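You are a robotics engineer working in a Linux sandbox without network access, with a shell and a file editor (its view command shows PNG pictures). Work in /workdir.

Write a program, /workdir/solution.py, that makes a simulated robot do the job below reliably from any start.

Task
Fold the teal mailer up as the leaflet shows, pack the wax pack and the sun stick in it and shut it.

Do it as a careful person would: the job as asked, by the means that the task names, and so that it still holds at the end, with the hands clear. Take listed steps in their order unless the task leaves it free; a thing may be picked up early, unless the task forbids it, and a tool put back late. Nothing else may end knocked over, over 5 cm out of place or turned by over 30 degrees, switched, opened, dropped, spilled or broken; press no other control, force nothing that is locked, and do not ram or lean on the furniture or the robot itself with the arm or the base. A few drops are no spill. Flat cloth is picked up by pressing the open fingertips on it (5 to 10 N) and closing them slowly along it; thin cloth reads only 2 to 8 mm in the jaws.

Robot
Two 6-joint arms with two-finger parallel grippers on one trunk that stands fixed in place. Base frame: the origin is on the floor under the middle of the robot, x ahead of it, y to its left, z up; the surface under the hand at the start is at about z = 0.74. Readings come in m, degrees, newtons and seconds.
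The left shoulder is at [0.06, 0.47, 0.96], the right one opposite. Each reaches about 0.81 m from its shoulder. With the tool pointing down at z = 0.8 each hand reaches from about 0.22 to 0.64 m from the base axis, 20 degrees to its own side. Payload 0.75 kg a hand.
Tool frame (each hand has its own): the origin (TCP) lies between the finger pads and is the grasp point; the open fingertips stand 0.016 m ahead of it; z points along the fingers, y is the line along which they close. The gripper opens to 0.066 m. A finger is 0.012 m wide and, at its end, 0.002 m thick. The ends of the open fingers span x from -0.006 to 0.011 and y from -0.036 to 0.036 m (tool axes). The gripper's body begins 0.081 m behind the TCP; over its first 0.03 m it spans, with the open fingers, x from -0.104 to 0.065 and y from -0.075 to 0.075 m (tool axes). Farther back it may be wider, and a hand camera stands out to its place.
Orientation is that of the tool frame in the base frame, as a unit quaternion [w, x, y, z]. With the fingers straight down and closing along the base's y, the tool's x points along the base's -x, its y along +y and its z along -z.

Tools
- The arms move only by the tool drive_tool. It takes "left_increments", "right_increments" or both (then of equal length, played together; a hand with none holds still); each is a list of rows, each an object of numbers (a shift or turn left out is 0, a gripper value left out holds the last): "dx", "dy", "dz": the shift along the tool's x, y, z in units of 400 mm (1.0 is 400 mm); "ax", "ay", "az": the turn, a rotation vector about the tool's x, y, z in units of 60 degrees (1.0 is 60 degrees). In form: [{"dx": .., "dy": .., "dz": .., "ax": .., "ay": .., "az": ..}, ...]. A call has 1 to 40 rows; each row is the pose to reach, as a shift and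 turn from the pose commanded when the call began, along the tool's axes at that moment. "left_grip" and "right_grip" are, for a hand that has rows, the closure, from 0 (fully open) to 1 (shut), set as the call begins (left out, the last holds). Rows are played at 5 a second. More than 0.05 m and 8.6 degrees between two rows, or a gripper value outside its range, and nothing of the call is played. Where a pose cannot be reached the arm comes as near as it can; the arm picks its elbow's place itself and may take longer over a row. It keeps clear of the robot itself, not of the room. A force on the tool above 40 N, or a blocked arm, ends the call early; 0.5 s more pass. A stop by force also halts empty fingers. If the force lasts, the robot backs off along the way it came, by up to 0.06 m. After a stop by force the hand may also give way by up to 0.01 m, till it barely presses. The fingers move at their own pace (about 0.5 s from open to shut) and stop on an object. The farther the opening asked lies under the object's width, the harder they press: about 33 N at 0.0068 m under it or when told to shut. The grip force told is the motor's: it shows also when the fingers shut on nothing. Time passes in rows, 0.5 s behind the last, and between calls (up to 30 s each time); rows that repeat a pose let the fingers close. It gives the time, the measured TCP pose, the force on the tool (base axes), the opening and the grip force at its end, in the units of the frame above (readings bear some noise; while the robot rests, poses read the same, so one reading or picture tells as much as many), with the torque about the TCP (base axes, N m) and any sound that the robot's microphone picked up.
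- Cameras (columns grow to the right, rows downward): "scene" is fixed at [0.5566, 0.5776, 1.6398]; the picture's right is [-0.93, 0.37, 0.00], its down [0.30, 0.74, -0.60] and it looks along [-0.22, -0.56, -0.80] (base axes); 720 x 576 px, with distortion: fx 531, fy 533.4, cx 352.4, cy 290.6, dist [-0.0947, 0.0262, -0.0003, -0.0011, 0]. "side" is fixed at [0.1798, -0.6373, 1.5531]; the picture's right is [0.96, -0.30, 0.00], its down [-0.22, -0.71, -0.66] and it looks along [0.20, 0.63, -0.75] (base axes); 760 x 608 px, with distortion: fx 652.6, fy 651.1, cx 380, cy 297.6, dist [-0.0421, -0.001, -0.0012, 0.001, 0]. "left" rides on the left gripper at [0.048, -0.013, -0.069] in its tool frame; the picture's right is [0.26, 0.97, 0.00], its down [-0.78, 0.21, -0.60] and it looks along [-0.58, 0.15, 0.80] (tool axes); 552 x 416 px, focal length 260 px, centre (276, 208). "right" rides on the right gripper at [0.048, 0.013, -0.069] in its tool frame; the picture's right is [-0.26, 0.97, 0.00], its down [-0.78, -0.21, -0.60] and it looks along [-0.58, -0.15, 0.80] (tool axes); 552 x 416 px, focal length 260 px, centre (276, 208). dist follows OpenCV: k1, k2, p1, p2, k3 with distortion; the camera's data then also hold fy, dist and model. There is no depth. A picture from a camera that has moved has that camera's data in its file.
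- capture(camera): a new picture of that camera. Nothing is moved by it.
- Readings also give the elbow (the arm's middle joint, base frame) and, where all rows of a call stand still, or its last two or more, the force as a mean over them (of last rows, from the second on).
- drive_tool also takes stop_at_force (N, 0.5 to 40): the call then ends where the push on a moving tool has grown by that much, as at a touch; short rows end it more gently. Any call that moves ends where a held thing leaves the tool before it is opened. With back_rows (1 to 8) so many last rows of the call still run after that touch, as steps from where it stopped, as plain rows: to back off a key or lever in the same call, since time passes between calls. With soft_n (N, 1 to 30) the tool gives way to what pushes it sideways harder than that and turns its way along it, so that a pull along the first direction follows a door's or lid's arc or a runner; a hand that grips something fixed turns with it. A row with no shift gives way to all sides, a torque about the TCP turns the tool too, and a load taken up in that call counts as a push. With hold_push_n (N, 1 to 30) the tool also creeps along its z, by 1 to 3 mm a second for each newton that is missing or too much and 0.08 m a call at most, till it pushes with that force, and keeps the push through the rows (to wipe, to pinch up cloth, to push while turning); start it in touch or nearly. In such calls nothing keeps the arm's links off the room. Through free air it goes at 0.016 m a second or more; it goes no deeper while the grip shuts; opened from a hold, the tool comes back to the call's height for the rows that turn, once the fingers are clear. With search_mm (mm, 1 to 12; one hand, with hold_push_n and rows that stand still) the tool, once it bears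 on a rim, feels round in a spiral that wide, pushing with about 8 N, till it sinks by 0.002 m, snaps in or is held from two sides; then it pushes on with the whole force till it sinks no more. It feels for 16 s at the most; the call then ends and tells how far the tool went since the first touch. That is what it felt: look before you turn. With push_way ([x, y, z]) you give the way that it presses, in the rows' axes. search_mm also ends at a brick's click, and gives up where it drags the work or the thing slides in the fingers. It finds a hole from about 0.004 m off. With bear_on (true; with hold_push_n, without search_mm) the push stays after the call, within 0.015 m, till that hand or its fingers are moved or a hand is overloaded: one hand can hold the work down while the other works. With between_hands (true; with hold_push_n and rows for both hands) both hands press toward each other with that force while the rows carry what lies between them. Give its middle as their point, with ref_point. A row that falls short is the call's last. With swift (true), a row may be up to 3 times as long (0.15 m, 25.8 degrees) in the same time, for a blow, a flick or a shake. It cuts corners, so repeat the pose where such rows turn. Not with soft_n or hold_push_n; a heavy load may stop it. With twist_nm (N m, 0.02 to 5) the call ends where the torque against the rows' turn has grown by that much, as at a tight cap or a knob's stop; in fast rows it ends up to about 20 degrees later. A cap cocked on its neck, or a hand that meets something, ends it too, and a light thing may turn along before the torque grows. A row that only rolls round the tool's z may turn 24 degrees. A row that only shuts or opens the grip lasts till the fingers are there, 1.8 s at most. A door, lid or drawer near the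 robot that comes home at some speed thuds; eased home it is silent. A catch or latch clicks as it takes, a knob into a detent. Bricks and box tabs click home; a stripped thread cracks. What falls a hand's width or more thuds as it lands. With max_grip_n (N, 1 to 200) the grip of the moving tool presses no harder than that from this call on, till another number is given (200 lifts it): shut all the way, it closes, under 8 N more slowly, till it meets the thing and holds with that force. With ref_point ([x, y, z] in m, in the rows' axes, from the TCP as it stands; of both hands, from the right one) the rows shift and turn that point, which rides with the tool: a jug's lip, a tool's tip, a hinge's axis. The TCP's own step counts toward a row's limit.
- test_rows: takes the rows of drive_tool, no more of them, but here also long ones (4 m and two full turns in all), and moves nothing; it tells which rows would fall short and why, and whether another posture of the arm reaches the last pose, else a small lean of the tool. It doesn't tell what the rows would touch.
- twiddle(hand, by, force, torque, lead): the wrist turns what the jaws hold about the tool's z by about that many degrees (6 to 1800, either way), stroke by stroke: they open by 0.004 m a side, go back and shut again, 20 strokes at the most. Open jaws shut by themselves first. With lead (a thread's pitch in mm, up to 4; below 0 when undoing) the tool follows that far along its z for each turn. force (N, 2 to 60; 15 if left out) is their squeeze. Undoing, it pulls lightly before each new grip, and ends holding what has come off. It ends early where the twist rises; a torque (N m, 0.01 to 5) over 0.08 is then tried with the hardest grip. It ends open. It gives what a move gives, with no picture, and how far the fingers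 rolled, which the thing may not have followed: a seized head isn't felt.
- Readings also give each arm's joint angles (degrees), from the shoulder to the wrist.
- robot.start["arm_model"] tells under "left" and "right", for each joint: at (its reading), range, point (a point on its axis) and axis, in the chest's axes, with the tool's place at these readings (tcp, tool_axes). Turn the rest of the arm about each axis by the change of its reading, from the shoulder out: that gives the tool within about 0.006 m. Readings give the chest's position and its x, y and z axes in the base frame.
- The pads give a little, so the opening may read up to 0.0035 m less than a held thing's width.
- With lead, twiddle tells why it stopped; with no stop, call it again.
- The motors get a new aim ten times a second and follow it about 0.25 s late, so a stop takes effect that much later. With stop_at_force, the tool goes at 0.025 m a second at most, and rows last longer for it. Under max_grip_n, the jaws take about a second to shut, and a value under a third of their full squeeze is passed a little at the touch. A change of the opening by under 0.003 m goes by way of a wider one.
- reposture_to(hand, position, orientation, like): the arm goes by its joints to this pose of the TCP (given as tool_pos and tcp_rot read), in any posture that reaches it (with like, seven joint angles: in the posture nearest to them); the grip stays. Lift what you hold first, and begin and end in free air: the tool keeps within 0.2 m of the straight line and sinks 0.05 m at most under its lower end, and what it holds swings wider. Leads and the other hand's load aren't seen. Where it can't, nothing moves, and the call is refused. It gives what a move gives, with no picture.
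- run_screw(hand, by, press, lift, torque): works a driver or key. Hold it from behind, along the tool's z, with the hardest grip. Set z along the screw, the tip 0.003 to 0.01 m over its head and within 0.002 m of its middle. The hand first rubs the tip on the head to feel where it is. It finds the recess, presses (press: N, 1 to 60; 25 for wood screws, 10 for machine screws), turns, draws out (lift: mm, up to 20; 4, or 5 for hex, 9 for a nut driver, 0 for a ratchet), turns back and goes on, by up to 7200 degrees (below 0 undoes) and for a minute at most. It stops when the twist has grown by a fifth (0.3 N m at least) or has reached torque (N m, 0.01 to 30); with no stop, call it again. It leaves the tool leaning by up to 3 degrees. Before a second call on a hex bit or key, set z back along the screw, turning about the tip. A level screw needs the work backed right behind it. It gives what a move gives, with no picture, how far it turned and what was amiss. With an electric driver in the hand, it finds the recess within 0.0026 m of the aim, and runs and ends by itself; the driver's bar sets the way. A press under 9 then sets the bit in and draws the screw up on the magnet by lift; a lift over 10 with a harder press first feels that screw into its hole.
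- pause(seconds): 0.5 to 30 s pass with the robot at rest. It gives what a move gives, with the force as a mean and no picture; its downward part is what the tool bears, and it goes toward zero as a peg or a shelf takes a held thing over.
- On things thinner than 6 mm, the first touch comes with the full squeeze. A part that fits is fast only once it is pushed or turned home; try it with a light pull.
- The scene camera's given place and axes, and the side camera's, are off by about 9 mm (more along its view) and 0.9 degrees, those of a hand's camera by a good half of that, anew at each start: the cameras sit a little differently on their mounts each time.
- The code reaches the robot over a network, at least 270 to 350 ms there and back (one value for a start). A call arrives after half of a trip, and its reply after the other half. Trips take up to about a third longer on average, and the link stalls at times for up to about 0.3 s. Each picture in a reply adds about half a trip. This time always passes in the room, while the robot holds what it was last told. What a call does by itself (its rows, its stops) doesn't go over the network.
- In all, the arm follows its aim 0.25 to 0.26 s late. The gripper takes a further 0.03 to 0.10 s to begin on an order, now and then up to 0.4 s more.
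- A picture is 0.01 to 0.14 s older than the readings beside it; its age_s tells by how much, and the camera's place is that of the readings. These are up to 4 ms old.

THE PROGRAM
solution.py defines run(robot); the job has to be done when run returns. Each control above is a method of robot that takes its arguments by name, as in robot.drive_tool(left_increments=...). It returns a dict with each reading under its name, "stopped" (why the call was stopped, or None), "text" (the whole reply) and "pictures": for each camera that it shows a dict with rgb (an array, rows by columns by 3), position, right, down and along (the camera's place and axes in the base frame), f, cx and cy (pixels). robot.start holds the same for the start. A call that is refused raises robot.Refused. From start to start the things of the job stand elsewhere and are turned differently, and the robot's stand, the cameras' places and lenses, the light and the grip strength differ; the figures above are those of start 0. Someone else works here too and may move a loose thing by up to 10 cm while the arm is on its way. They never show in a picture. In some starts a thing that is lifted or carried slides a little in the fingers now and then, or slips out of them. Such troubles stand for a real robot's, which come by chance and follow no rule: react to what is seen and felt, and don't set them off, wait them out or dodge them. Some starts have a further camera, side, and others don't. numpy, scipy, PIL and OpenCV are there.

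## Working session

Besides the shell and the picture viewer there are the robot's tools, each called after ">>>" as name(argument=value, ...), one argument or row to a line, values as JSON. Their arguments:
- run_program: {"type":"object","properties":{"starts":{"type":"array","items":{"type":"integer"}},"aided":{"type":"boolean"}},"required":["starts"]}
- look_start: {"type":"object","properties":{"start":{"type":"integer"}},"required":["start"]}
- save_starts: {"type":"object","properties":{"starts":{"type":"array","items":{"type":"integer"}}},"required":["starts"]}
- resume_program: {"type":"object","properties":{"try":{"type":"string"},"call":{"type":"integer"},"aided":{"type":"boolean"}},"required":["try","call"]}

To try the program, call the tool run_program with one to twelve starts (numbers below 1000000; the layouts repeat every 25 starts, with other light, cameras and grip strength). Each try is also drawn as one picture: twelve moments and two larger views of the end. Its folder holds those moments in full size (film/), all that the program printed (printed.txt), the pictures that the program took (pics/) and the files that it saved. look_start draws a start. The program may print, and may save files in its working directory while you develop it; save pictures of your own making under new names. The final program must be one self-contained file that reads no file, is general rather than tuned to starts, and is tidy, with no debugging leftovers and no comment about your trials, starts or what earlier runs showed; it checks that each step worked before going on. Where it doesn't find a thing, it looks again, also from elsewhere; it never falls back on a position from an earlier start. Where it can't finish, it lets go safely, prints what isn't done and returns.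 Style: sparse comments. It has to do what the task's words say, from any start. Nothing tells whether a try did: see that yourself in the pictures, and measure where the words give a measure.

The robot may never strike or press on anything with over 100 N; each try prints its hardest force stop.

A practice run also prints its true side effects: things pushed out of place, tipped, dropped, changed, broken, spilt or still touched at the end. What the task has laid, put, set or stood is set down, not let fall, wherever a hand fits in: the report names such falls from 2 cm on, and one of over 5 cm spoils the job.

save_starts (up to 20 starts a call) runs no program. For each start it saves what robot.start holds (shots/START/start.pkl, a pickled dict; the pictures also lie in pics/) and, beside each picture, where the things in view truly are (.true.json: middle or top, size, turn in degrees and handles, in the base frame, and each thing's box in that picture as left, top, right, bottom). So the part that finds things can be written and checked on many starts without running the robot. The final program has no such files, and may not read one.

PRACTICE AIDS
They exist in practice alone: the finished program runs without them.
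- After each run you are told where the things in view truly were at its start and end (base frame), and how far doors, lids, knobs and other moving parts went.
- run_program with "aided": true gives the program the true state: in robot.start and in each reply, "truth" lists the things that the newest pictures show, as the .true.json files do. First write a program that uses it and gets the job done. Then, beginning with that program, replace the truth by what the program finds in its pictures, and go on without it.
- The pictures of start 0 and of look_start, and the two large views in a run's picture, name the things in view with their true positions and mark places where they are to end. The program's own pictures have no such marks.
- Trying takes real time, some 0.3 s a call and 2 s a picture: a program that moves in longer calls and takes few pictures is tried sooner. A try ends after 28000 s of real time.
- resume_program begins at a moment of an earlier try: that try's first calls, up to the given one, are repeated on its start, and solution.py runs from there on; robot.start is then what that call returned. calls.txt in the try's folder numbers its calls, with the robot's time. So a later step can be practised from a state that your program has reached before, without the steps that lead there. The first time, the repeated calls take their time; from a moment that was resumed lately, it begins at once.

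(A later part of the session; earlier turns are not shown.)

```bash
cd /workdir && cp old/final_a.py solution.py && cat src/h_sides.py src/i_items.py
```

```text
CLAMPING = (-90, 42, 180)
ROLLING = (0, 22, 180)
UPRIGHTING = (-90, 55, 180)
LEANING_IN = (-90, 48, 90)
SIDE_PANELS = ('outer', 'top', 'inner')
BOX_PLACE = on_table(0.398, 0, 0)


def on_inner_wall(outer, top, inner, r):
    """Point (y, z) on the outside of the inner wall, `r` from its hinge, and the way in which it folds."""
    def toward(angle):
        return np.array([cos(angle), sin(angle)])
    normal = toward(outer + top + inner + 90)
    hinge = np.array([83.2, 1.3]) + 63.2 * toward(outer) + 6.8 * toward(outer + top)
    return hinge + r * toward(outer + top + inner) - 1.3 * normal, normal


def is_astray(job):
    shift, angle = gap(job.frame, BOX_PLACE)
    return shift > 28 * MM or angle > 9


def clamp_front(job, hand):
    """Pinches the front wall, which stands it upright and holds the mailer, and draws a strayed mailer back."""
    x = -49 - 55 * cos(job.folds['front'])
    hand.go(hand.at((x - 10, 110, 110), CLAMPING))
    hand.go(hand.at((x, 40, 80), CLAMPING), hand.at((x, 26, 49), CLAMPING), speed=60, within=1.2)
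    hand.grip(0)
    hand.bear(10)
    if hand.arm.width < 0.4 * MM:
        raise Trouble('the front wall is not between the fingers')
    job.mailer.frame = job.frame @ nudge([0.9 * (x + 49) * MM, 0, 0, 0, 0, 0])
    job.mailer.hold({'front': 90})
    if is_astray(job):
        hand.bear(0)
        job.mailer.frame = BOX_PLACE
        hand.go(hand.at((-49, 26, 49), CLAMPING), speed=50, spin=15)
        hand.bear(10)
    job.observe()


def unclamp_front(job, hand):
    job.mailer.held.discard('front')
    hand.bear(0)
    hand.grip(30)
    hand.go(hand.at((-52, 45, 85), CLAMPING), hand.at((-60, 150, 110), CLAMPING))
    hand.aside()


def bring_back(job):
    if is_astray(job):
        hand = job.left if job.frame[1, 3] > 0 else job.right
        hand.aside(CLAMPING, jaws=33)
        job.observe()
        clamp_front(job, hand)
        unclamp_front(job, hand)
        job.observe()


def lid_gape(job):
    return 180 - job.folds['back'] - job.folds['lid']


def lid_x(job, z):
    """Where the standing lid is at this height."""
    return 49 + 63 * cos(job.folds['back']) - (z - 64) / np.tan(np.radians(lid_gape(job)))


def stand_back_wall(job, hand):
    """Takes the lid by its foot and sets the wall upright, the lid leaning back out of the side flaps' way."""
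    def spot(x, y, z):
        return hand.at((x, y, z), UPRIGHTING, back=7)
    way = (150, 190), (95, 150), (58, 80)
    hand.aside(CLAMPING, jaws=60)
    hand.go(*[spot(lid_x(job, min(z + 20, 160)), y, z) for y, z in way], spin=45)
    hand.go(spot(51, 58, 80), speed=30, jaws=12, within=1.2)
    hand.grip(0, rows=18)
    hand.grip(40)
    hand.go(*[spot(51 + (z - 80) * sin(7), y, z) for y, z in way[1::-1]])


def free_edge_height(job, hand):
    return on_inner_wall(*[job.folds[hand.own(panel)] for panel in SIDE_PANELS], 60)[0][1]


def lift_side(job, hand):
    """Bends up the inner wall, slides a finger under it and lifts the whole side flap."""
    x, angles = -28, (-88, 52, -90)

    def spot(y, z, push=(0, 0)):
        return hand.at((x, y, z), angles, FINGER, (0, *push))
    for _ in range(3):
        prise_up(hand, x, 150, 63.7, 36)
        job.observe({hand.own('top'): 4, hand.own('inner'): 6})
        if free_edge_height(job, hand) > 5:
            break
    else:
        raise Trouble('the side flap stayed flat')
    hand.go(spot(230, 16), spot(226, 4), spin=45, within=1.2)
    hand.go(spot(219, 2.5), spot(198, 2.5), speed=50)
    stages = (3, 10, 12), (20, 12, 12), (40, 14, 14), (60, 16, 16), (85, 18, 18)
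    hand.go(*[spot(*point, normal) for point, normal in (on_inner_wall(*folds, 44) for folds in stages)], speed=50)
    hand.go(spot(115, 105), spot(165, 95), spot(215, 90))


def roll_side(job, hand):
    """Rolls the lifted flap over the ears with the back of the inner finger."""
    def spot(y, z, push=(0, 0)):
        return hand.at((-2, y, z), ROLLING, 18, (0, *push))

    def pressing(outer, top, inner, r, force=2):
        point, normal = on_inner_wall(outer, top, inner, r)
        return spot(*point, force * normal)
    folds = [job.folds[hand.own(panel)] for panel in SIDE_PANELS]
    y, z = max(on_inner_wall(*folds, r)[0][0] for r in (0, 62)), on_inner_wall(*folds, 15)[0][1]
    hand.go(hand.at((-22, y + 85, z + 30), ROLLING), spot(y + 35, z), jaws=36)
    hand.go(pressing(65, 15, 15, 18), pressing(90, 25, 15, 16), pressing(90, 52, 15, 14), pressing(90, 78, 15, 13),
            pressing(90, 95, 18, 13, force=4), speed=25)
    job.let_set(5)
    hand.go(pressing(90, 90, 35, 24), spot(55, 34, (0, -2)), speed=30)


def roll_again(job, hand):
    """For a flap that has sprung back curled: one finger sets it upright, the other then turns its inner wall down."""
    def outer_finger(y, z, lean=24, width=54):
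        return hand.at((-8, y, z), (0, 14, 180), -width / 2, inward=-lean)
    outer = job.folds[hand.own('outer')]
    y = 93 + 63 * cos(outer)
    hand.go(outer_finger(190, 100, 10), outer_finger(y, 90), outer_finger(y, min(63 * sin(outer), 50) - 1), jaws=54, within=1.2)
    hand.go(outer_finger(84, 50), speed=30, hold=2)
    hand.go(outer_finger(84, 48, 8, 38), jaws=38)
    hand.go(outer_finger(85, 34, 0, 32), jaws=32, speed=30)


def latch_side(job, hand):
    """Pinches the doubled wall at its foot and rocks it: up over the floor go the tabs, then down into their slots."""
    angles, clicks = (0, 17, 180), job.rig.clicks

    def rocked(angle, z, push=0):
        return hand.at((6, 80, z), angles, push=-push * UP, inward=angle)
    hand.go(hand.at((6, 51, 10), angles, 18), speed=25, jaws=36)
    hand.go(hand.at((6, 59, 12), angles, 14), speed=15, jaws=28, max_grip_n=13)
    hand.go(rocked(-5, 17), speed=8, jaws=0, hold=3)
    for angle in (9, 11, 11):
        hand.go(rocked(3, 12, 6), rocked(angle, 11, 10), speed=15, hold=2)
        if job.rig.clicks > clicks:
            break
        hand.go(rocked(-5, 15), speed=15)
    hand.go(rocked(0, 12), jaws=40, max_grip_n=200, hold=1)
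    hand.go(rocked(0, 40), hand.at((6, 80, 100), ROLLING), hand.at((-30, 190, 120), ROLLING), speed=80)


def press_on_side(hand, y):
    hand.go(hand.at((-15, 130, 100), LEANING_IN), hand.at((-15, y, 76), LEANING_IN), within=1.2)
    hand.go(hand.at((-15, y, 67), LEANING_IN), hand.at((-15, y, 67), LEANING_IN, push=-12 * UP), speed=30, hold=2)


def side_is_up(job, hand):
    return hand.own('inner') in job.mailer.held


def fold_side(job, hand):
    outer, top, inner = map(hand.own, SIDE_PANELS)
    hand.aside(EDGEWISE, jaws=OPEN)
    hand.other.aside(CLAMPING, jaws=33)
    job.observe()
    clamp_front(job, hand.other)
    if job.folds['back'] < 85 or lid_x(job, 125) < 48:
        stand_back_wall(job, hand)
        hand.aside(EDGEWISE, jaws=OPEN)
        job.observe({'back': 88, 'lid': -3})
    if job.folds[outer] < 25:
        lift_side(job, hand)
        job.observe({outer: 44, top: 9, inner: 9})
    if job.folds[outer] < 25:
        raise Trouble('the side flap stayed down')
    hand.aside(ROLLING)
    (roll_again if job.folds[top] + job.folds[inner] > 60 else roll_side)(job, hand)
    latch_side(job, hand)
    hand.aside(LEANING_IN, jaws=0)
    job.observe({outer: 90, top: 84, inner: 96})
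    if job.folds[outer] > 78:
        press_on_side(hand, 73)
        hand.lift(40)
        job.mailer.hold({outer: 90, top: 88, inner: 92, hand.own('front ear'): 90, hand.own('back ear'): 90})
    hand.aside()
    unclamp_front(job, hand.other)


PACKING = (0, 14, 180)
PARKED = (440, 440)
PARKED_HEADING = 50


def seek(job, item):
    """Finds the item in the latest pictures, else by looking over the table with the hands."""
    if item.find(job.pictures):
        return
    for point in ((330, 300, 230), (430, 380, 230), (330, 200, 230)):
        for hand in job.hands.values():
            hand.aside((0, 0, 0))
            hand.go(hand.at(point, (0, 0, 0), frame=BASE), speed=160)
        job.observe()
        if item.find(job.pictures):
            return
    raise Trouble(f'the {item.name} is not to be seen')


def grasp_of(hand, item, tilts):
    """The item's frame, turned end for end if that suits the wrist, and the tool's angles in it."""
    easy = hand.arm.solve(hand.at((*PARKED, 60), (PARKED_HEADING, 14, 180), frame=BASE)[0], hand.arm.aimed)
    found = []
    for rank, tilt in enumerate(tilts):
        for frame in (item.frame, item.frame @ nudge([0, 0, 0, 0, 0, np.pi])):
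            angles = (0, tilt, 180)
            try:
                low, high = (hand.at((2, 0, z), angles, frame=frame)[0] for z in (8, 110))
                q = np.degrees([hand.arm.solve(T, easy) for T in (low, high)])
            except Trouble:
                continue
            awkward = (q[:, 4].min() < 18 or np.abs(q[:, 5]).max() > 165) + 2 * hand.job.is_cramped(low)
            found.append((1000 * awkward + 60 * rank + abs(q[0, 5] - np.degrees(easy[5])), frame, angles))
    if not found:
        raise Trouble(f'the {item.name} is out of reach')
    return min(found, key=lambda grasp: grasp[0])[1:]


def level_way(start, end):
    """A straight way along which the tool keeps its lean."""
    angle = turn_of(end[0][:3, :3] @ start[0][:3, :3].T)
    return [(pose(start[0][:3, 3] + t * (end[0] - start[0])[:3, 3], turn(t * angle) @ start[0][:3, :3]), NO_PUSH)
            for t in np.linspace(0, 1, 6)]


def pick(job, hand, item, tilts, jaws=OPEN):
    """Grips the item across its width, looking again on the way down; returns its frame and the tool's angles."""
    hand.aside(PACKING, jaws=jaws)
    frame, angles = grasp_of(hand, item, tilts)
    heights = [110, 45]
    for _ in range(6):
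        hand.go(hand.at((2, 0, heights[0]), angles, frame=frame), speed=130, spin=50, swing=heights[0] > 100)
        if not item.find([job.rig.look(hand.name)]):
            raise Trouble(f'the {item.name} is no longer there')
        aimed, (frame, angles) = frame, grasp_of(hand, item, tilts)
        shift, angle = gap(aimed, frame)
        if shift > 12 * MM or angle > 15:
            heights = [110, 45]
        elif not (heights := heights[1:]):
            break
    else:
        raise Trouble(f'the {item.name} does not stay in place')
    hand.go(hand.at((2, 0, 30), angles, frame=frame), hand.at((2, 0, 8), angles, frame=frame), speed=60, within=1.5)
    hand.grip(0, rows=7, max_grip_n=20)
    if np.abs(hand.arm.width - item.size[1:]).min() > 5 * MM:
        hand.grip(jaws, max_grip_n=200)
        hand.lift(100)
        raise Trouble(f'the {item.name} is not between the fingers')
    job.rig.carrying = True
    return frame, angles


def release(job, hand, width):
    job.rig.carrying = False
    hand.grip(width, max_grip_n=200)


def nearest_hand(job, item):
    return job.left if item.frame[1, 3] > 0 else job.right


def is_parked(item):
    x, y = item.frame[:2, 3] / MM
    return abs(y) > 405 and 300 < x < 520


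def park(job, item):
    """Puts the item where neither the card nor the hands pass."""
    seek(job, item)
    hand = nearest_hand(job, item)
    frame, angles = pick(job, hand, item, (14, 0, 28))
    over, down = [hand.at((*PARKED, z), (PARKED_HEADING, *angles[1:]), frame=BASE) for z in (20, 7.5)]
    hand.go(*level_way(hand.at((2, 0, 20), angles, frame=frame), over), down, speed=80, hold=1)
    release(job, hand, OPEN)
    hand.lift(100)
    hand.aside()
    job.observe()
    seek(job, item)


def corners_in_mailer(job, item):
    return place(inv(job.frame) @ item.frame, item.corners)[:, :2] / MM


def is_packed(job, item):
    return np.all(np.abs(corners_in_mailer(job, item)) < (52, 57))


def pack(job, item):
    job.observe()
    bring_back(job)
    seek(job, item)
    inside = np.all(np.abs(corners_in_mailer(job, item).mean(0)) < (49, 80))
    hand = nearest_hand(job, item)
    hand.other.aside(PACKING)
    frame, angles = pick(job, hand, item, (14,), item.size[1] / MM + 14 if inside else OPEN)
    y = hand.side * item.slot

    def held(z):
        return hand.at((6, y, z), PACKING, inward=5 * np.sign(y))
    if inside:
        hand.go(hand.at((2, 0, 22), angles, frame=frame), held(22), speed=40, within=1.2)
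    else:
        hand.go(*level_way(hand.at((2, 0, 20), angles, frame=frame), hand.at((0, 170, 22), PACKING)))
        hand.go(hand.at((0, 150, 92), PACKING), held(92), held(22), speed=80, within=1.2)
    hand.go(held(10.5), speed=30, hold=1)
    release(job, hand, hand.arm.width / MM + 5.5)
    hand.go(held(100))
    if not item.find([job.rig.look(hand.name)]):
        raise Trouble(f'the {item.name} is not in the mailer')
    hand.go(hand.at((-10, 150, 120), PACKING))
    hand.aside()
```

```bash
cd /workdir && cat src/j_lid.py src/z_run.py src/d_things.py src/d_zmailer.py x3.py dev.py
```

```text
SIDELONG = (-90, 67, 180)
ASTRIDE = 34


def grip_lid(job, hand):
    x, angles = lid_x(job, 151), (-90, 52, 180)
    hand.go(hand.at((x, 170, 190), angles), jaws=60)
    hand.go(hand.at((x, 70, 170), angles), hand.at((x, 10, 151), angles), speed=80, within=2)
    hand.grip(0)
    hand.bear(15)


def on_wing(job, hand, angle, width):
    point = lid_x(job, 106) - 40 * sin(angle) + 3.6 * cos(angle) - 1.2, 72 + 40 * cos(angle) + 3.5 * sin(angle), 106
    return hand.at(point, SIDELONG, width / 2, (-cos(angle), -sin(angle), 0))


def fold_wing(job, hand):
    """Sweeps the wing round with one finger and pinches it flat on the lid, which then stays held."""
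    x, width = lid_x(job, 106), 56
    hand.go(hand.at((x + 22, 170, 150), SIDELONG, width / 2), spin=45, jaws=width)
    hand.go(hand.at((x + 18, 112, 106), SIDELONG, width / 2), within=2)
    hand.go(*[on_wing(job, hand, angle, width) for angle in (0, 25, 50, 75, 100, 125, 150, 165)], speed=40)
    hand.go(hand.at((x - 1.5, 32, 106), SIDELONG), speed=45, hold=4, jaws=0)
    if hand.arm.width < 4 * MM:
        raise Trouble(f'the {hand.name} wing is not between the fingers')
    job.mailer.hold({hand.own('wing'): 95})
    hand.bear(15)


def release_wing(job, hand):
    hand.bear(0)
    hand.go(on_wing(job, hand, 130, 60), speed=60, jaws=60)
    hand.go(on_wing(job, hand, 95, 60), on_wing(job, hand, 60, 60), hand.at((lid_x(job, 106) - 5, 170, 150), SIDELONG))
    hand.aside()


def fold_tuck(job, hand):
    x = lid_x(job, 158.5)

    def turned(fold, y=49, z=191):
        T, push = hand.at((x, y, z), (-90, 76, 180))
        return about(place(job.frame, np.array([x, 0, 158.5]) * MM), -job.frame[:3, 1] * np.radians(fold)) @ T, push
    hand.bear(0)
    hand.go(hand.at((x, 60, 185), (-90, 60, 180)), turned(0), jaws=26, within=2)
    hand.grip(0)
    hand.go(*map(turned, (20, 40, 60, 80, 100, 118)), spin=40)
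    job.let_set(3)
    hand.go(*map(turned, (100, 85, 70)), spin=40)
    hand.grip(30, rows=2)
    hand.go(turned(70, 140, 215))


def square_wing(job, hand):
    """Eases an overfolded wing back to a right angle between the nearly shut jaws."""
    angles, x = (0, 58, 180), lid_x(job, 116)
    hand.aside(PACKING, jaws=33)
    hand.go(hand.at((x - 85, 170, 150), angles), hand.at((x - 85, 65, 140), angles), hand.at((x - 62, 65, 116), angles), spin=45)
    hand.go(hand.at((x - 36, 65, 114), angles), speed=50)
    hand.go(hand.at((x - 36, 71, 114), angles), within=1.2)
    hand.grip(5, rows=2)
    hand.grip(20, rows=1)
    hand.go(hand.at((x - 70, 71, 122), angles), hand.at((x - 85, 170, 150), angles))
    hand.aside(PACKING)


def flaps_are_in(job):
    return job.folds['left wing'] > 75 and job.folds['right wing'] > 75 and job.folds['tuck'] > 45


def fold_flaps(job):
    left, right = job.left, job.right
    job.observe()
    bring_back(job)
    for hand in (left, right):
        hand.aside(SIDELONG)
    job.observe()
    tuck_is_flat = job.folds['tuck'] <= 45
    if tuck_is_flat:
        grip_lid(job, right)
    fold_wing(job, left)
    if tuck_is_flat:
        fold_tuck(job, right)
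    fold_wing(job, right)
    job.let_set(8)
    for hand in (right, left):
        release_wing(job, hand)
    job.observe({'tuck': 66})
    for hand in (left, right):
        square_wing(job, hand)
    job.observe()


def on_lid(job, hand, gape, inset, forward, off=2.5, push=1.0):
    """The rear finger on the lid, `inset` from its ridge, with the lid `gape` degrees open."""
    normal = np.array([sin(gape), cos(gape)])
    x, z = [np.interp(gape, (80, 90), (49, lid_x(job, 64))), 64] + (94.5 - inset) * np.array([-cos(gape), sin(gape)]) + off * normal
    angles = leaning(forward, np.interp(gape, (30, 90), (15, 32)))
    return hand.at((x, 20, z), angles, ASTRIDE / 2, (-push * normal[0], 0, -push * normal[1]))


def astride(job, hand, gape, fold):
    """One finger on the lid and the other on the tuck, bending it in by `fold` degrees."""
    forward = np.interp(gape, (25, 50, 90), (28, 8, -8))
    inset = (2.5 + ASTRIDE * sin(gape - fold + forward) - 2.5 * cos(fold)) / -sin(fold)
    return on_lid(job, hand, gape, inset, forward)


def shut_lid(job):
    hand, holder = job.left, job.right
    holder.aside(LEANING_IN, jaws=0)
    hand.aside(leaning(0, 45), jaws=ASTRIDE)
    job.observe()
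    press_on_side(holder, 81)
    gape = lid_gape(job)
    if gape > 25:
        hand.go(hand.at((20, 170, 225), leaning(0, 45)), on_lid(job, hand, gape, -38, -8, 7), spin=45, within=2)
        hand.go(on_lid(job, hand, gape, -16, -8, 7), on_lid(job, hand, gape, 8, -8, 5), speed=30)
        stages = (78, 110), (66, 118), (54, 124), (42, 124), (34, 122), (27, 114)
        hand.go(*[astride(job, hand, *stage) for stage in stages if stage[0] < gape],
                on_lid(job, hand, 22, 26, 10), speed=30)
    else:
        hand.go(hand.at((-20, 100, 140), leaning(0, 15)), on_lid(job, hand, gape + 10, 22, -4))
    hand.go(on_lid(job, hand, 16, 22, -4), on_lid(job, hand, 7, 22, -8), on_lid(job, hand, -1, 22, -8, push=6), speed=20)
    job.let_set(25)
    for each in (hand, holder):
        each.lift(60)
        each.aside()
    job.observe({'lid': 180 - job.folds['back'], 'tuck': 90, 'left wing': 90, 'right wing': 90})


def stages(job):
    """What is to be done, in the leaflet's order: name, step, and the test that it is done."""
    yield 'finding the mailer', partial(survey, job), lambda: all(item.frame is not None for item in job.items)
    for item in job.items:
        yield f'making room for the {item.name}', partial(park, job, item), partial(is_parked, item)
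    yield 'raising the back wall', partial(raise_wall, job, 1), lambda: job.folds['back'] > 55
    yield 'raising the front wall', partial(raise_wall, job, -1), lambda: job.folds['front'] > 55
    for hand in (job.left, job.right):
        yield f'folding the {hand.name} ears', partial(fold_ears, job, hand), lambda hand=hand: not unfolded_ears(job, hand)
    for hand in (job.right, job.left):
        yield f'folding the {hand.name} side', partial(fold_side, job, hand), partial(side_is_up, job, hand)
    for item in job.items:
        yield f'packing the {item.name}', partial(pack, job, item), partial(is_packed, job, item)
    yield 'folding the wings and the tuck', partial(fold_flaps, job), partial(flaps_are_in, job)
    yield 'shutting the lid', partial(shut_lid, job), lambda: lid_gape(job) < 4


def work(job):
    plan = list(stages(job))
    for index, stage in enumerate(plan):
        if not job.attempt(*stage):
            print('Not done:', '; '.join(name for name, *_ in plan[index:]))
            return
    print('The mailer is folded, packed and shut.')


def run(robot):
    work(Job(robot))
CELL = 4 * MM
TABLE_X, TABLE_Y = np.arange(0.1, 0.85, CELL), np.arange(-0.62, 0.62, CELL)


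def find_leaflet(pictures):
    """Places on the table that the leaflet stands on or hides."""
    votes = 0
    for picture in pictures:
        seen = colours(picture.top_view(TABLE_X, TABLE_Y), picture.wood)
        votes = votes + seen['white'] - seen['wood']
    mask = np.uint8((votes > 0) & (TABLE_X > 0.5))
    count, labels, stats, _ = cv2.connectedComponentsWithStats(cv2.morphologyEx(mask, cv2.MORPH_OPEN, np.ones((3, 3))))
    rows, cols = np.nonzero(np.isin(labels, [i for i in range(1, count) if stats[i, cv2.CC_STAT_AREA] > 400]))
    return np.c_[TABLE_X[cols], TABLE_Y[rows]]


def outline_score(picture, votes, polygons):
    """Sum of the votes inside the picture of these polygons."""
    uv = [picture.project(P) for P in polygons if np.min((P - picture.pose[:3, 3]) @ picture.pose[:3, 2]) > 15 * MM]
    if not uv:
        return 0.0
    low = np.maximum(np.min([p.min(0) for p in uv], 0), 0).astype(int)
    high = np.maximum(np.max([p.max(0) for p in uv], 0) + 2, 0).astype(int)
    window = votes[low[1]:high[1], low[0]:high[0]]
    if not window.size:
        return 0.0
    mask = np.zeros(window.shape, np.uint8)
    for p in uv:
        cv2.fillConvexPoly(mask, cv2.convexHull(np.int32((p - low) * 16)), 1, shift=4)
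    return float(np.sum(window * mask))


def climb(score, v, steps, rounds):
    """Coordinate search for the best score, with ever finer steps."""
    v, best = np.array(v, float), score(v)
    for scale in 0.5 ** np.arange(rounds):
        for _ in range(12):
            before = best
            for step in np.vstack([np.diag(steps), -np.diag(steps)]) * scale:
                if (trial := score(v + step)) > best:
                    v, best = v + step, trial
            if best == before:
                break
    return v, best


class Item:
    """A block, its top coloured in parts: (colour, from, to) along its length."""

    def __init__(self, name, size, parts, slot):
        self.name, self.size, self.parts, self.slot = name, np.array(size) * MM, parts, slot
        self.corners = np.array([(x, y, z) for x in (-0.5, 0.5) for y in (-0.5, 0.5) for z in (0, 1)]) * self.size
        self.frame = None

    def patterns(self, yaw):
        x, y = np.meshgrid(*[np.arange(-15, 16) * CELL] * 2)
        u, v = x * cos(yaw) + y * sin(yaw), y * cos(yaw) - x * sin(yaw)
        out = np.maximum(np.abs(u) - self.size[0] / 2, np.abs(v) - self.size[1] / 2)
        masks = [(out < 0) & (u > a * self.size[0]) & (u < b * self.size[0]) for _, a, b in self.parts]
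        masks.append((out > 6 * MM) & (out < 18 * MM))
        return [np.float32(mask / mask.sum()) for mask in masks]

    def search(self, picture):
        """Best match in a top view: score, x, y, yaw."""
        seen = colours(picture.top_view(TABLE_X, TABLE_Y, TABLE + self.size[2]), picture.wood)
        layers = [seen[colour] for colour, *_ in self.parts]
        layers.append((1 + seen['wood'] + seen['teal']) / 2 - np.sum(layers, 0) / 2)
        found = []
        for yaw in range(0, 360, 10):
            *parts, ground = [np.maximum(cv2.filter2D(layer, -1, pattern, borderType=cv2.BORDER_CONSTANT), 0)
                              for layer, pattern in zip(layers, self.patterns(yaw))]
            score = np.prod(parts, 0) ** (1 / len(parts)) * ground ** 2
            _, best, _, (col, row) = cv2.minMaxLoc(score)
            found.append((best, TABLE_X[col], TABLE_Y[row], yaw))
        return max(found)

    def find(self, pictures):
        """Sets the item's frame from the pictures; tells whether they show it."""
        match, *v = max(self.search(picture) for picture in pictures)
        self.match = match
        if match < 0.36:
            return False
        votes = []
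        for picture in pictures:
            seen = colours(picture.rgb, picture.wood)
            votes.append(sum(seen[colour] for colour, *_ in self.parts) - seen['wood'] - seen['teal'])

        def score(v):
            block = [place(on_table(*v), self.corners)]
            return sum(outline_score(picture, vote, block) for picture, vote in zip(pictures, votes))
        self.frame = on_table(*climb(score, v, (4 * MM, 4 * MM, 6), 4)[0])
        return True


def items():
    return [Item('sun stick', (74, 34, 18), [('white', -0.5, 0.2), ('blue', 0.2, 0.5)], -27),
            Item('wax pack', (70, 48, 20), [('orange', -0.5, 0.5)], 23)]


def first_hits(poses, eye, P):
    """How far along the rays from `eye` through the points the nearest panel lies, in units of their lengths."""
    back = inv(poses)
    start = back[:, None, :3, :3] @ eye + back[:, None, :3, 3]
    way = (P - eye) @ back[:, :3, :3].transpose(0, 2, 1)
    t = (CARD / 2 * MM - start[..., 2]) / (way[..., 2] + 1e-12)
    hit = (t > 0) & (panel_at(start + t[..., None] * way) == np.arange(len(poses))[:, None])
    return np.where(hit, t, np.inf).min(0)


def on_panels(poses, chosen=slice(None)):
    T = poses[RIM_PANEL[chosen]]
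    return np.einsum('nij,nj->ni', T[:, :3, :3], RIM_POINT[chosen]) + T[:, :3, 3]


def seen_rim(picture, C, poses):
    """The rim points that can show as edges: indices, places, pixels and outward normals in the picture."""
    P, R, eye = on_panels(poses), poses[RIM_PANEL, :3, :3], C[:3, 3]
    outward, face = np.einsum('nij,nj->ni', R, RIM_NORMAL), R[:, :, 2]
    distance = np.linalg.norm(P - eye, axis=1)
    facing = np.sum((eye - P) * face, 1) / distance
    uv = picture.project(P, C)
    ok = ((P - eye) @ C[:3, 2] > 0.03) & np.all((uv > 4) & (uv < np.array(picture.rgb.shape[1::-1]) - 5), 1)
    ok &= np.abs(facing) * 0.04 / distance * picture.focal[0] > 3
    ok &= first_hits(poses, eye, P - 2 * MM * outward) > 1 - 4 * MM / distance
    behind = first_hits(poses, eye, P + 3 * MM * outward)
    ok &= np.isinf(behind) | (RIM_CUT & (behind > 1 + 4 * MM / distance) & (distance < 0.4))
    P = P[ok] + np.sign(facing[ok, None]) * face[ok] * 0.9 * MM
    if not ok.any():
        return ok, P, P[:, :2], P[:, :2]
    return (ok, P, *picture.normals(P, np.cross(face[ok], outward[ok]), outward[ok], C))


class Mailer:
    """Where the mailer lies and how far each crease is folded."""

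    def __init__(self, frame):
        self.frame = frame
        self.folds = dict.fromkeys(HINGES, 0.0)
        self.held = set()

    def hold(self, folds):
        """Creases that a clamp or a latch keeps at these angles."""
        self.folds.update(folds)
        self.held |= set(folds)

    def fit(self, pictures, worked):
        before = dict(self.folds)
        self.folds.update(worked)
        self.match_outline(pictures, before)
        self.match_edges(pictures, worked)

    def match_outline(self, pictures, before):
        """Rough search for the place and the creases at which the panels cover the most teal and the least table."""
        votes, lines, teal = [], [], 0
        for picture in pictures:
            seen = colours(picture.rgb, picture.wood)
            area = (np.linalg.norm(picture.pose[:3, 3] - self.frame[:3, 3]) / picture.focal[0] / MM) ** 2
            votes.append((seen['teal'] - seen['wood']) * area)
            lines.append(near_pale_lines(picture, 2.5 / np.sqrt(area)))
            teal += seen['teal'].sum() * area

        def score(v, folds=self.folds, without=None):
            poses = panel_poses(on_table(*v), folds)
            sheets = [place(T, PANELS[name][3]) for T, name in zip(poses, PANELS) if not hangs_on(name, without)]
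            edge = on_panels(poses, FRONT_EDGE)
            return sum(outline_score(picture, vote, sheets) + 25 * picture.sample(picture.project(edge[None]), line).sum()
                       for picture, vote, line in zip(pictures, votes, lines))

        def surprise(name, angle):
            beyond = abs(angle - np.clip(angle, *sorted((before[name], self.folds[name]))))
            return 8 * min(abs(angle - self.folds[name]), 30) + 12 * np.clip(beyond - 15, 0, 60)

        def refined(v, rounds):
            folds = dict(self.folds)
            for _ in range(rounds):
                for name in (name for name in HINGES if name not in self.held):
                    angles = [a for a in self.folds[name] + np.arange(-140, 141, 7.0) if -25 < a < 140]
                    folds[name] = max(angles, key=lambda a: score(v, {**folds, name: a}) - surprise(name, a))
                v, best = climb(partial(score, folds=folds), v, (6 * MM, 6 * MM, 3), 3)
            return best - 4 * sum(surprise(*fold) for fold in folds.items()), v, folds
        start = np.r_[self.frame[:2, 3], yaw_of(self.frame)]
        found = [refined(climb(score, start, (8 * MM, 8 * MM, 4), 3)[0], 1)]
        self.quality = found[0][0] / teal
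        if found[0][0] < 0.75 * teal:
            shifts = np.arange(-120, 121, 40) * MM
            seeds = [start + (x, y, yaw) for x in shifts for y in shifts for yaw in range(-60, 61, 20)]
            found.append(refined(start, 2))
            for rough in (score, partial(score, without='back')):
                places = [climb(rough, seed, (16 * MM, 16 * MM, 8), 3) for seed in [start] + sorted(seeds, key=rough)[-3:]]
                found.append(refined(max(places, key=lambda match: match[1])[0], 2))
        _, v, self.folds = max(found, key=lambda match: match[0])
        self.frame = on_table(*v)

    def match_edges(self, pictures, worked):
        """Gauss-Newton on the frame, the creases and a small slack of each camera."""
        count = 6 + len(HINGES)
        slack = {True: [1.5 * MM] * 3 + [0.005] * 3, False: [MM] * 3 + [0.001] * 3}
        doubts = [0.1 if name in self.held else 12 if name in worked else 5 for name in HINGES]
        spread = np.r_[5 * MM, 5 * MM, MM, 0.01, 0.01, 0.1, np.radians(doubts),
                       np.ravel([slack[picture.camera in HANDS] for picture in pictures])]
        v, start = np.zeros(len(spread)), np.array([self.folds[name] for name in HINGES])
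        for reach in (8, 8, 6, 6, 4, 4, 2.5, 2.5):
            frame = pose(self.frame[:3, 3] + v[:3], turn(v[3:6]) @ self.frame[:3, :3])
            folds = dict(zip(HINGES, start + np.degrees(v[6:count])))
            poses = panel_poses(frame, folds)
            points = np.array([place(T, panel[1]) for T, panel in zip(poses, PANELS.values())])[1:]
            axes = np.array([T[:3, :3] @ panel[2] for T, panel in zip(poses, PANELS.values())])[1:]
            H, g = np.diag(spread ** -2), -v / spread ** 2
            for index, picture in enumerate(pictures):
                own = slice(count + 6 * index, count + 6 * index + 6)
                C = pose(picture.pose[:3, 3] + v[own][:3], turn(v[own][3:]) @ picture.pose[:3, :3])
                ok, P, uv, n = seen_rim(picture, C, poses)
                if not ok.any():
                    continue
                slope = np.stack([np.sum((picture.project(P + MM * e, C) - uv) * n, 1) for e in np.eye(3)], 1) / MM
                scale = np.maximum(np.linalg.norm(slope, axis=1) * MM, 0.6)
                seen, found = picture.edges(uv, n, int(np.ceil(reach * min(scale.max(), 3))), greenness, is_teal, is_warm)
                miss = np.sum((seen - uv) * n, 1)
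                J = np.zeros((len(P), len(v)))
                J[:, :3], J[:, 3:6] = slope, np.cross(P - frame[:3, 3], slope)
                J[:, 6:count] = np.sum(np.cross(axes, P[:, None] - points) * slope[:, None], 2) * RIM_HINGES[ok]
                J[:, own] = -np.c_[slope, np.cross(P - C[:3, 3], slope)]
                weight = found * np.maximum(1 - (miss / scale / reach) ** 2, 0) ** 2 / (2 * scale) ** 2
                H, g = H + J.T @ (weight[:, None] * J), g + J.T @ (weight * miss)
            v = v + np.linalg.solve(H, g)
        self.frame = on_table(*(self.frame[:2, 3] + v[:2]), yaw_of(self.frame) + np.degrees(v[5]))
        self.folds = dict(zip(HINGES, start + np.degrees(v[6:count])))


WATCH=['prise_up']; CAMS=[]; ck_before('shut_lid')
_init=Rig.__init__; VAR={}
def init(rig,robot):
    _init(rig,robot); p=robot.start['pictures']['scene']['position']
    VAR['keep']=abs(p[0]-0.246)+abs(p[1]-0.7678)<0.002; VAR['n']=int(abs(p[0]*1e4)+abs(p[2]*1e4))
    if not VAR['keep']: rig.fixed.pop('side',None)
Rig.__init__=init
_pack=pack; DROPPED=set()
def pack(job,item):
    VAR['item']=item.name; _pack(job,item)
_sg=Hand.go
def spy_go(hand,*way,_sg=_sg,**k):
    if where().startswith('pack') and len(way)==3 and not VAR['keep'] and VAR['item'] not in DROPPED:
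        DROPPED.add(VAR['item']); y=(150,80,105,10,55)[(VAR['n']+2*len(DROPPED))%5]
        _sg(hand,way[0],hand.at((3,y,92),PACKING),speed=80); note('   width',round(hand.arm.width*1000,1)); hand.grip(60,rows=2)
        raise Trouble(f'TEST drop at y={y}')
    return _sg(hand,*way,**k)
Hand.go=spy_go
# ---- development only ----
import pickle, base64, zlib, sys, time
np.set_printoptions(precision=1, suppress=True, linewidth=170)
NAMES = {'front wall': ('F', 'front'), 'back wall': ('B', 'back'), 'lid': ('Lid', 'lid'), 'tuck flap': ('Tk', 'tuck')}
for _h in HANDS:
    for _n, _k, _p in (('front ear', 'fe', 'front ear'), ('back ear', 'be', 'back ear'), ('outer wall', 'o', 'outer'), ('wall top', 't', 'top'), ('inner wall', 'i', 'inner'), ('lid wing', 'w', 'wing')):
        NAMES[_h + ' ' + _n] = (_h[0] + _k, _h + ' ' + _p)
SHORT = {p: k for k, p in NAMES.values()}
USE_TRUTH = False; WATCH = []; STOP = None; LOG = []; LAST = {}; OUT = open('full.txt', 'w')
_print = print
def note(*a): _print(*a, file=OUT, flush=True)
def say(*a): _print(*a); note(*a)
def where(depth=2):
    f = sys._getframe(depth)
    while f.f_code.co_name in ('call', 'drive', 'move', 'go', '_go', 'spy_go', 'grip', 'settle', 'bear', 'lift', 'together', 'spy_observe'): f = f.f_back
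    return f'{f.f_code.co_name}:{f.f_lineno}'
class Spy:
    def __init__(s, robot, calls=0):
        s.robot = robot; s.start = robot.start; s.Refused = robot.Refused; s.calls = calls; s.truth = {}; s.shots = 0; s.clock = 0
    def __getattr__(s, name):
        def call(**kw):
            r = getattr(s.robot, name)(**kw); s.calls += 1; s.clock = r.get('clock', s.clock)
            if name == 'capture':
                s.shots += 1
                for t in r.get('truth') or []: s.truth[t['name']] = t
            else:
                s.truth = {}
                if r['stopped']: (note if 'left the tool' in r['stopped'] else say)(f'   [{s.calls}] STOP', where(), r['stopped'][:150])
                for h in HANDS:
                    if kw.get(h + '_grip', 0) > 0.99 and where().split(':')[0] in ('fold_wing', 'latch_side', 'stand_back_wall', 'fold_tuck', 'grip_lid'): note(f"   w{r[h + '_grip_width'] * 1000:.1f}")
                if r.get('heard'): note(f'   [{s.calls}] HEARD', where(), r['heard'])
            return r
        return call
def true_mailer(T):
    m = T.get('teal mailer')
    return (on_table(m['centre'][0], m['centre'][1], m['yaw'] + 90) if m else None), {NAMES[n[12:]][1]: t['now'] for n, t in T.items() if 'now' in t}
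def xyz(F): return f'{F[0, 3] * 1000:.0f} {F[1, 3] * 1000:.0f} {yaw_of(F):.0f}'
def light(p): return {k: v for k, v in p.__dict__.items() if k != 'rgb'}
_observe = Job.observe
def spy_observe(job, worked=None):
    before = (job.frame.copy(), dict(job.folds)); t0 = time.time(); _observe(job, worked); spy = job.rig.robot
    F, K = true_mailer(spy.truth); tag = where()
    LOG.append(dict(kind='observe', tag=tag, call=spy.calls, shot=spy.shots, before=before, worked=worked, pictures=[light(p) for p in job.pictures], truth=dict(spy.truth), after=(job.frame.copy(), dict(job.folds))))
    pickle.dump(LOG, open('obs.pkl', 'wb'))
    err = ''
    if F is not None:
        e = inv(F) @ job.frame; err = f' || err {e[0, 3] * 1000:.1f} {e[1, 3] * 1000:.1f} {yaw_of(e):.1f} ' + ' '.join(f'{SHORT[k]}{job.folds[k] - v:+.0f}' for k, v in K.items() if abs(job.folds[k] - v) > 5)
    if USE_TRUTH:
        job.folds.update(K); err = err if USE_TRUTH > 1 else ''
        if F is not None: job.mailer.frame = F
    K = {**job.folds, **K}; shown = {k: v for k, v in K.items() if abs(v - LAST.get(k, 0)) > 3}; LAST.update(shown)
    note(f'[{spy.calls}] {tag}', ' '.join(f'{SHORT[k]}={v:.0f}' for k, v in shown.items()), '|', xyz(job.frame if F is None else F), err)
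Job.observe = spy_observe
_find = Item.find
def spy_find(item, pictures):
    ok = _find(item, pictures); spy = JOB[0].rig.robot; t = spy.truth.get(item.name)
    LOG.append(dict(kind='item', name=item.name, call=spy.calls, shot=spy.shots, pictures=[light(p) for p in pictures], truth=dict(spy.truth), frame=JOB[0].frame.copy()))
    err = ''
    if t and ok:
        T = on_table(*t['centre'][:2], t['yaw']); e = inv(T) @ item.frame; err = f"|| err {e[0, 3] * 1000:.1f} {e[1, 3] * 1000:.1f} {wrap(2 * yaw_of(e)) / 2:.1f} z={t['centre'][2]} tilt={t['tilt']} box: {xyz(inv(JOB[0].frame) @ T)}"
    note(f'   [{spy.calls}] {item.name} {item.match:.2f}', xyz(item.frame) if ok else 'NOT FOUND', err)
    return ok
Item.find = spy_find
_go = Hand.go
SPLIT = 99; CAMS = None
def spy_go(hand, *way, **options):
    tag = where()
    if tag.split(':')[0] not in WATCH: return _go(hand, *way, **options)
    for i in range(0, len(way), SPLIT):
        _go(hand, *way[i:i + SPLIT], **(options if i + SPLIT >= len(way) else {k: v for k, v in options.items() if k not in ('hold', 'within')}))
        job = hand.job; s = [1, hand.side, 1]; spy = job.rig.robot
        line = f'     [{spy.calls}] {tag} {hand.name[0]} tip {hand.tip()}{fingers(hand)} miss {job.rig.miss(hand.name) @ job.frame[:3, :3] * s / MM} f {np.round(hand.arm.force @ job.frame[:3, :3] * s)} w {hand.arm.width / MM:.1f}'
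        for c in CAMS if CAMS is not None else (hand.name, 'scene'): job.rig.look(c)
        F, K = true_mailer(spy.truth); shown = {k: v for k, v in K.items() if abs(v - LAST.get(k, 0)) > 3}; LAST.update(shown)
        note(line, ' '.join(f'{SHORT[k]}={v:.0f}' for k, v in shown.items()), '|', '' if F is None else xyz(F) + '/' + str(spy.truth['teal mailer']['tilt']))
Hand.go = spy_go
JOB = []; FINGERS = False
def fingers(hand):
    if not FINGERS: return ''
    P = place(inv(hand.job.frame) @ hand.arm.now, TIP + np.outer([1, -1], [0, hand.arm.width / 2, 0])) / MM * [1, hand.side, 1]
    return f' low {P[P[:, 2].argmin()]}'
def checkpoint(job, index):
    rig = job.rig
    st = dict(calls=rig.robot.calls, index=index, rig={k: v for k, v in rig.__dict__.items() if k not in ('robot', 'arms', 'views')}, arms={h: a.__dict__ for h, a in rig.arms.items()},
              mailer=job.mailer.__dict__, items=[i.frame for i in job.items], job={k: v for k, v in job.__dict__.items() if k not in ('rig', 'hands', 'left', 'right', 'items', 'mailer', 'pictures')})
    pickle.dump(st, open(f'ck_{index}.pkl', 'wb'))
def restore(robot):
    st = pickle.loads(zlib.decompress(base64.b64decode(STATE)))
    rig = Rig.__new__(Rig); rig.__dict__.update(st['rig']); rig.robot = Spy(robot, st['calls']); rig.arms = {}; rig.views = []
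    for h, d in st['arms'].items(): rig.arms[h] = Arm.__new__(Arm); rig.arms[h].__dict__.update(d)
    real = globals()['Rig']; globals()['Rig'] = lambda robot: rig; job = Job(robot); globals()['Rig'] = real
    job.mailer.__dict__.update(st['mailer']); job.mailer.held = set(job.mailer.held); job.__dict__.update(st['job'])
    for i, f in zip(job.items, st['items']): i.frame = f
    return job, st['index']
class Done(Exception): pass
_attempt = Job.attempt
COUNT = [0, 0]
def spy_attempt(job, what, *a, **k):
    index = COUNT[0]; COUNT[0] += 1
    if index < COUNT[1]: return True
    checkpoint(job, index); note(f'== {index} {what} (call {job.rig.robot.calls}, {job.rig.robot.clock:.0f} s)')
    if STOP is not None and index >= STOP: raise Done
    return _attempt(job, what, *a, **k)
Job.attempt = spy_attempt
def print(*a): say(f'[{JOB[0].rig.robot.calls}]', *a)
def run(robot):
    job, COUNT[1] = restore(robot) if 'STATE' in globals() else (Job(Spy(robot)), 0)
    JOB.append(job)
    try: work(job)
    except Done: pass
    say('calls', job.rig.robot.calls, 'clock', job.rig.robot.clock, ' '.join(f'{SHORT[k]}={v:.0f}' for k, v in {**job.folds, **LAST}.items()))
def ck_before(*names):
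    for name in names:
        def wrapped(job, *a, f=globals()[name], name=name, **k):
            tag = name + ''.join(x.name[0] for x in a if hasattr(x, 'name')) + ''.join(str(x) for x in a if isinstance(x, int))
            checkpoint(job, tag); note(f'   ck {tag} {job.rig.robot.calls}'); return f(job, *a, **k)
        globals()[name] = wrapped
def resume(robot):
    job, _ = restore(robot); JOB.append(job); return job
def once(): _attempt.__defaults__ = (1,)
```

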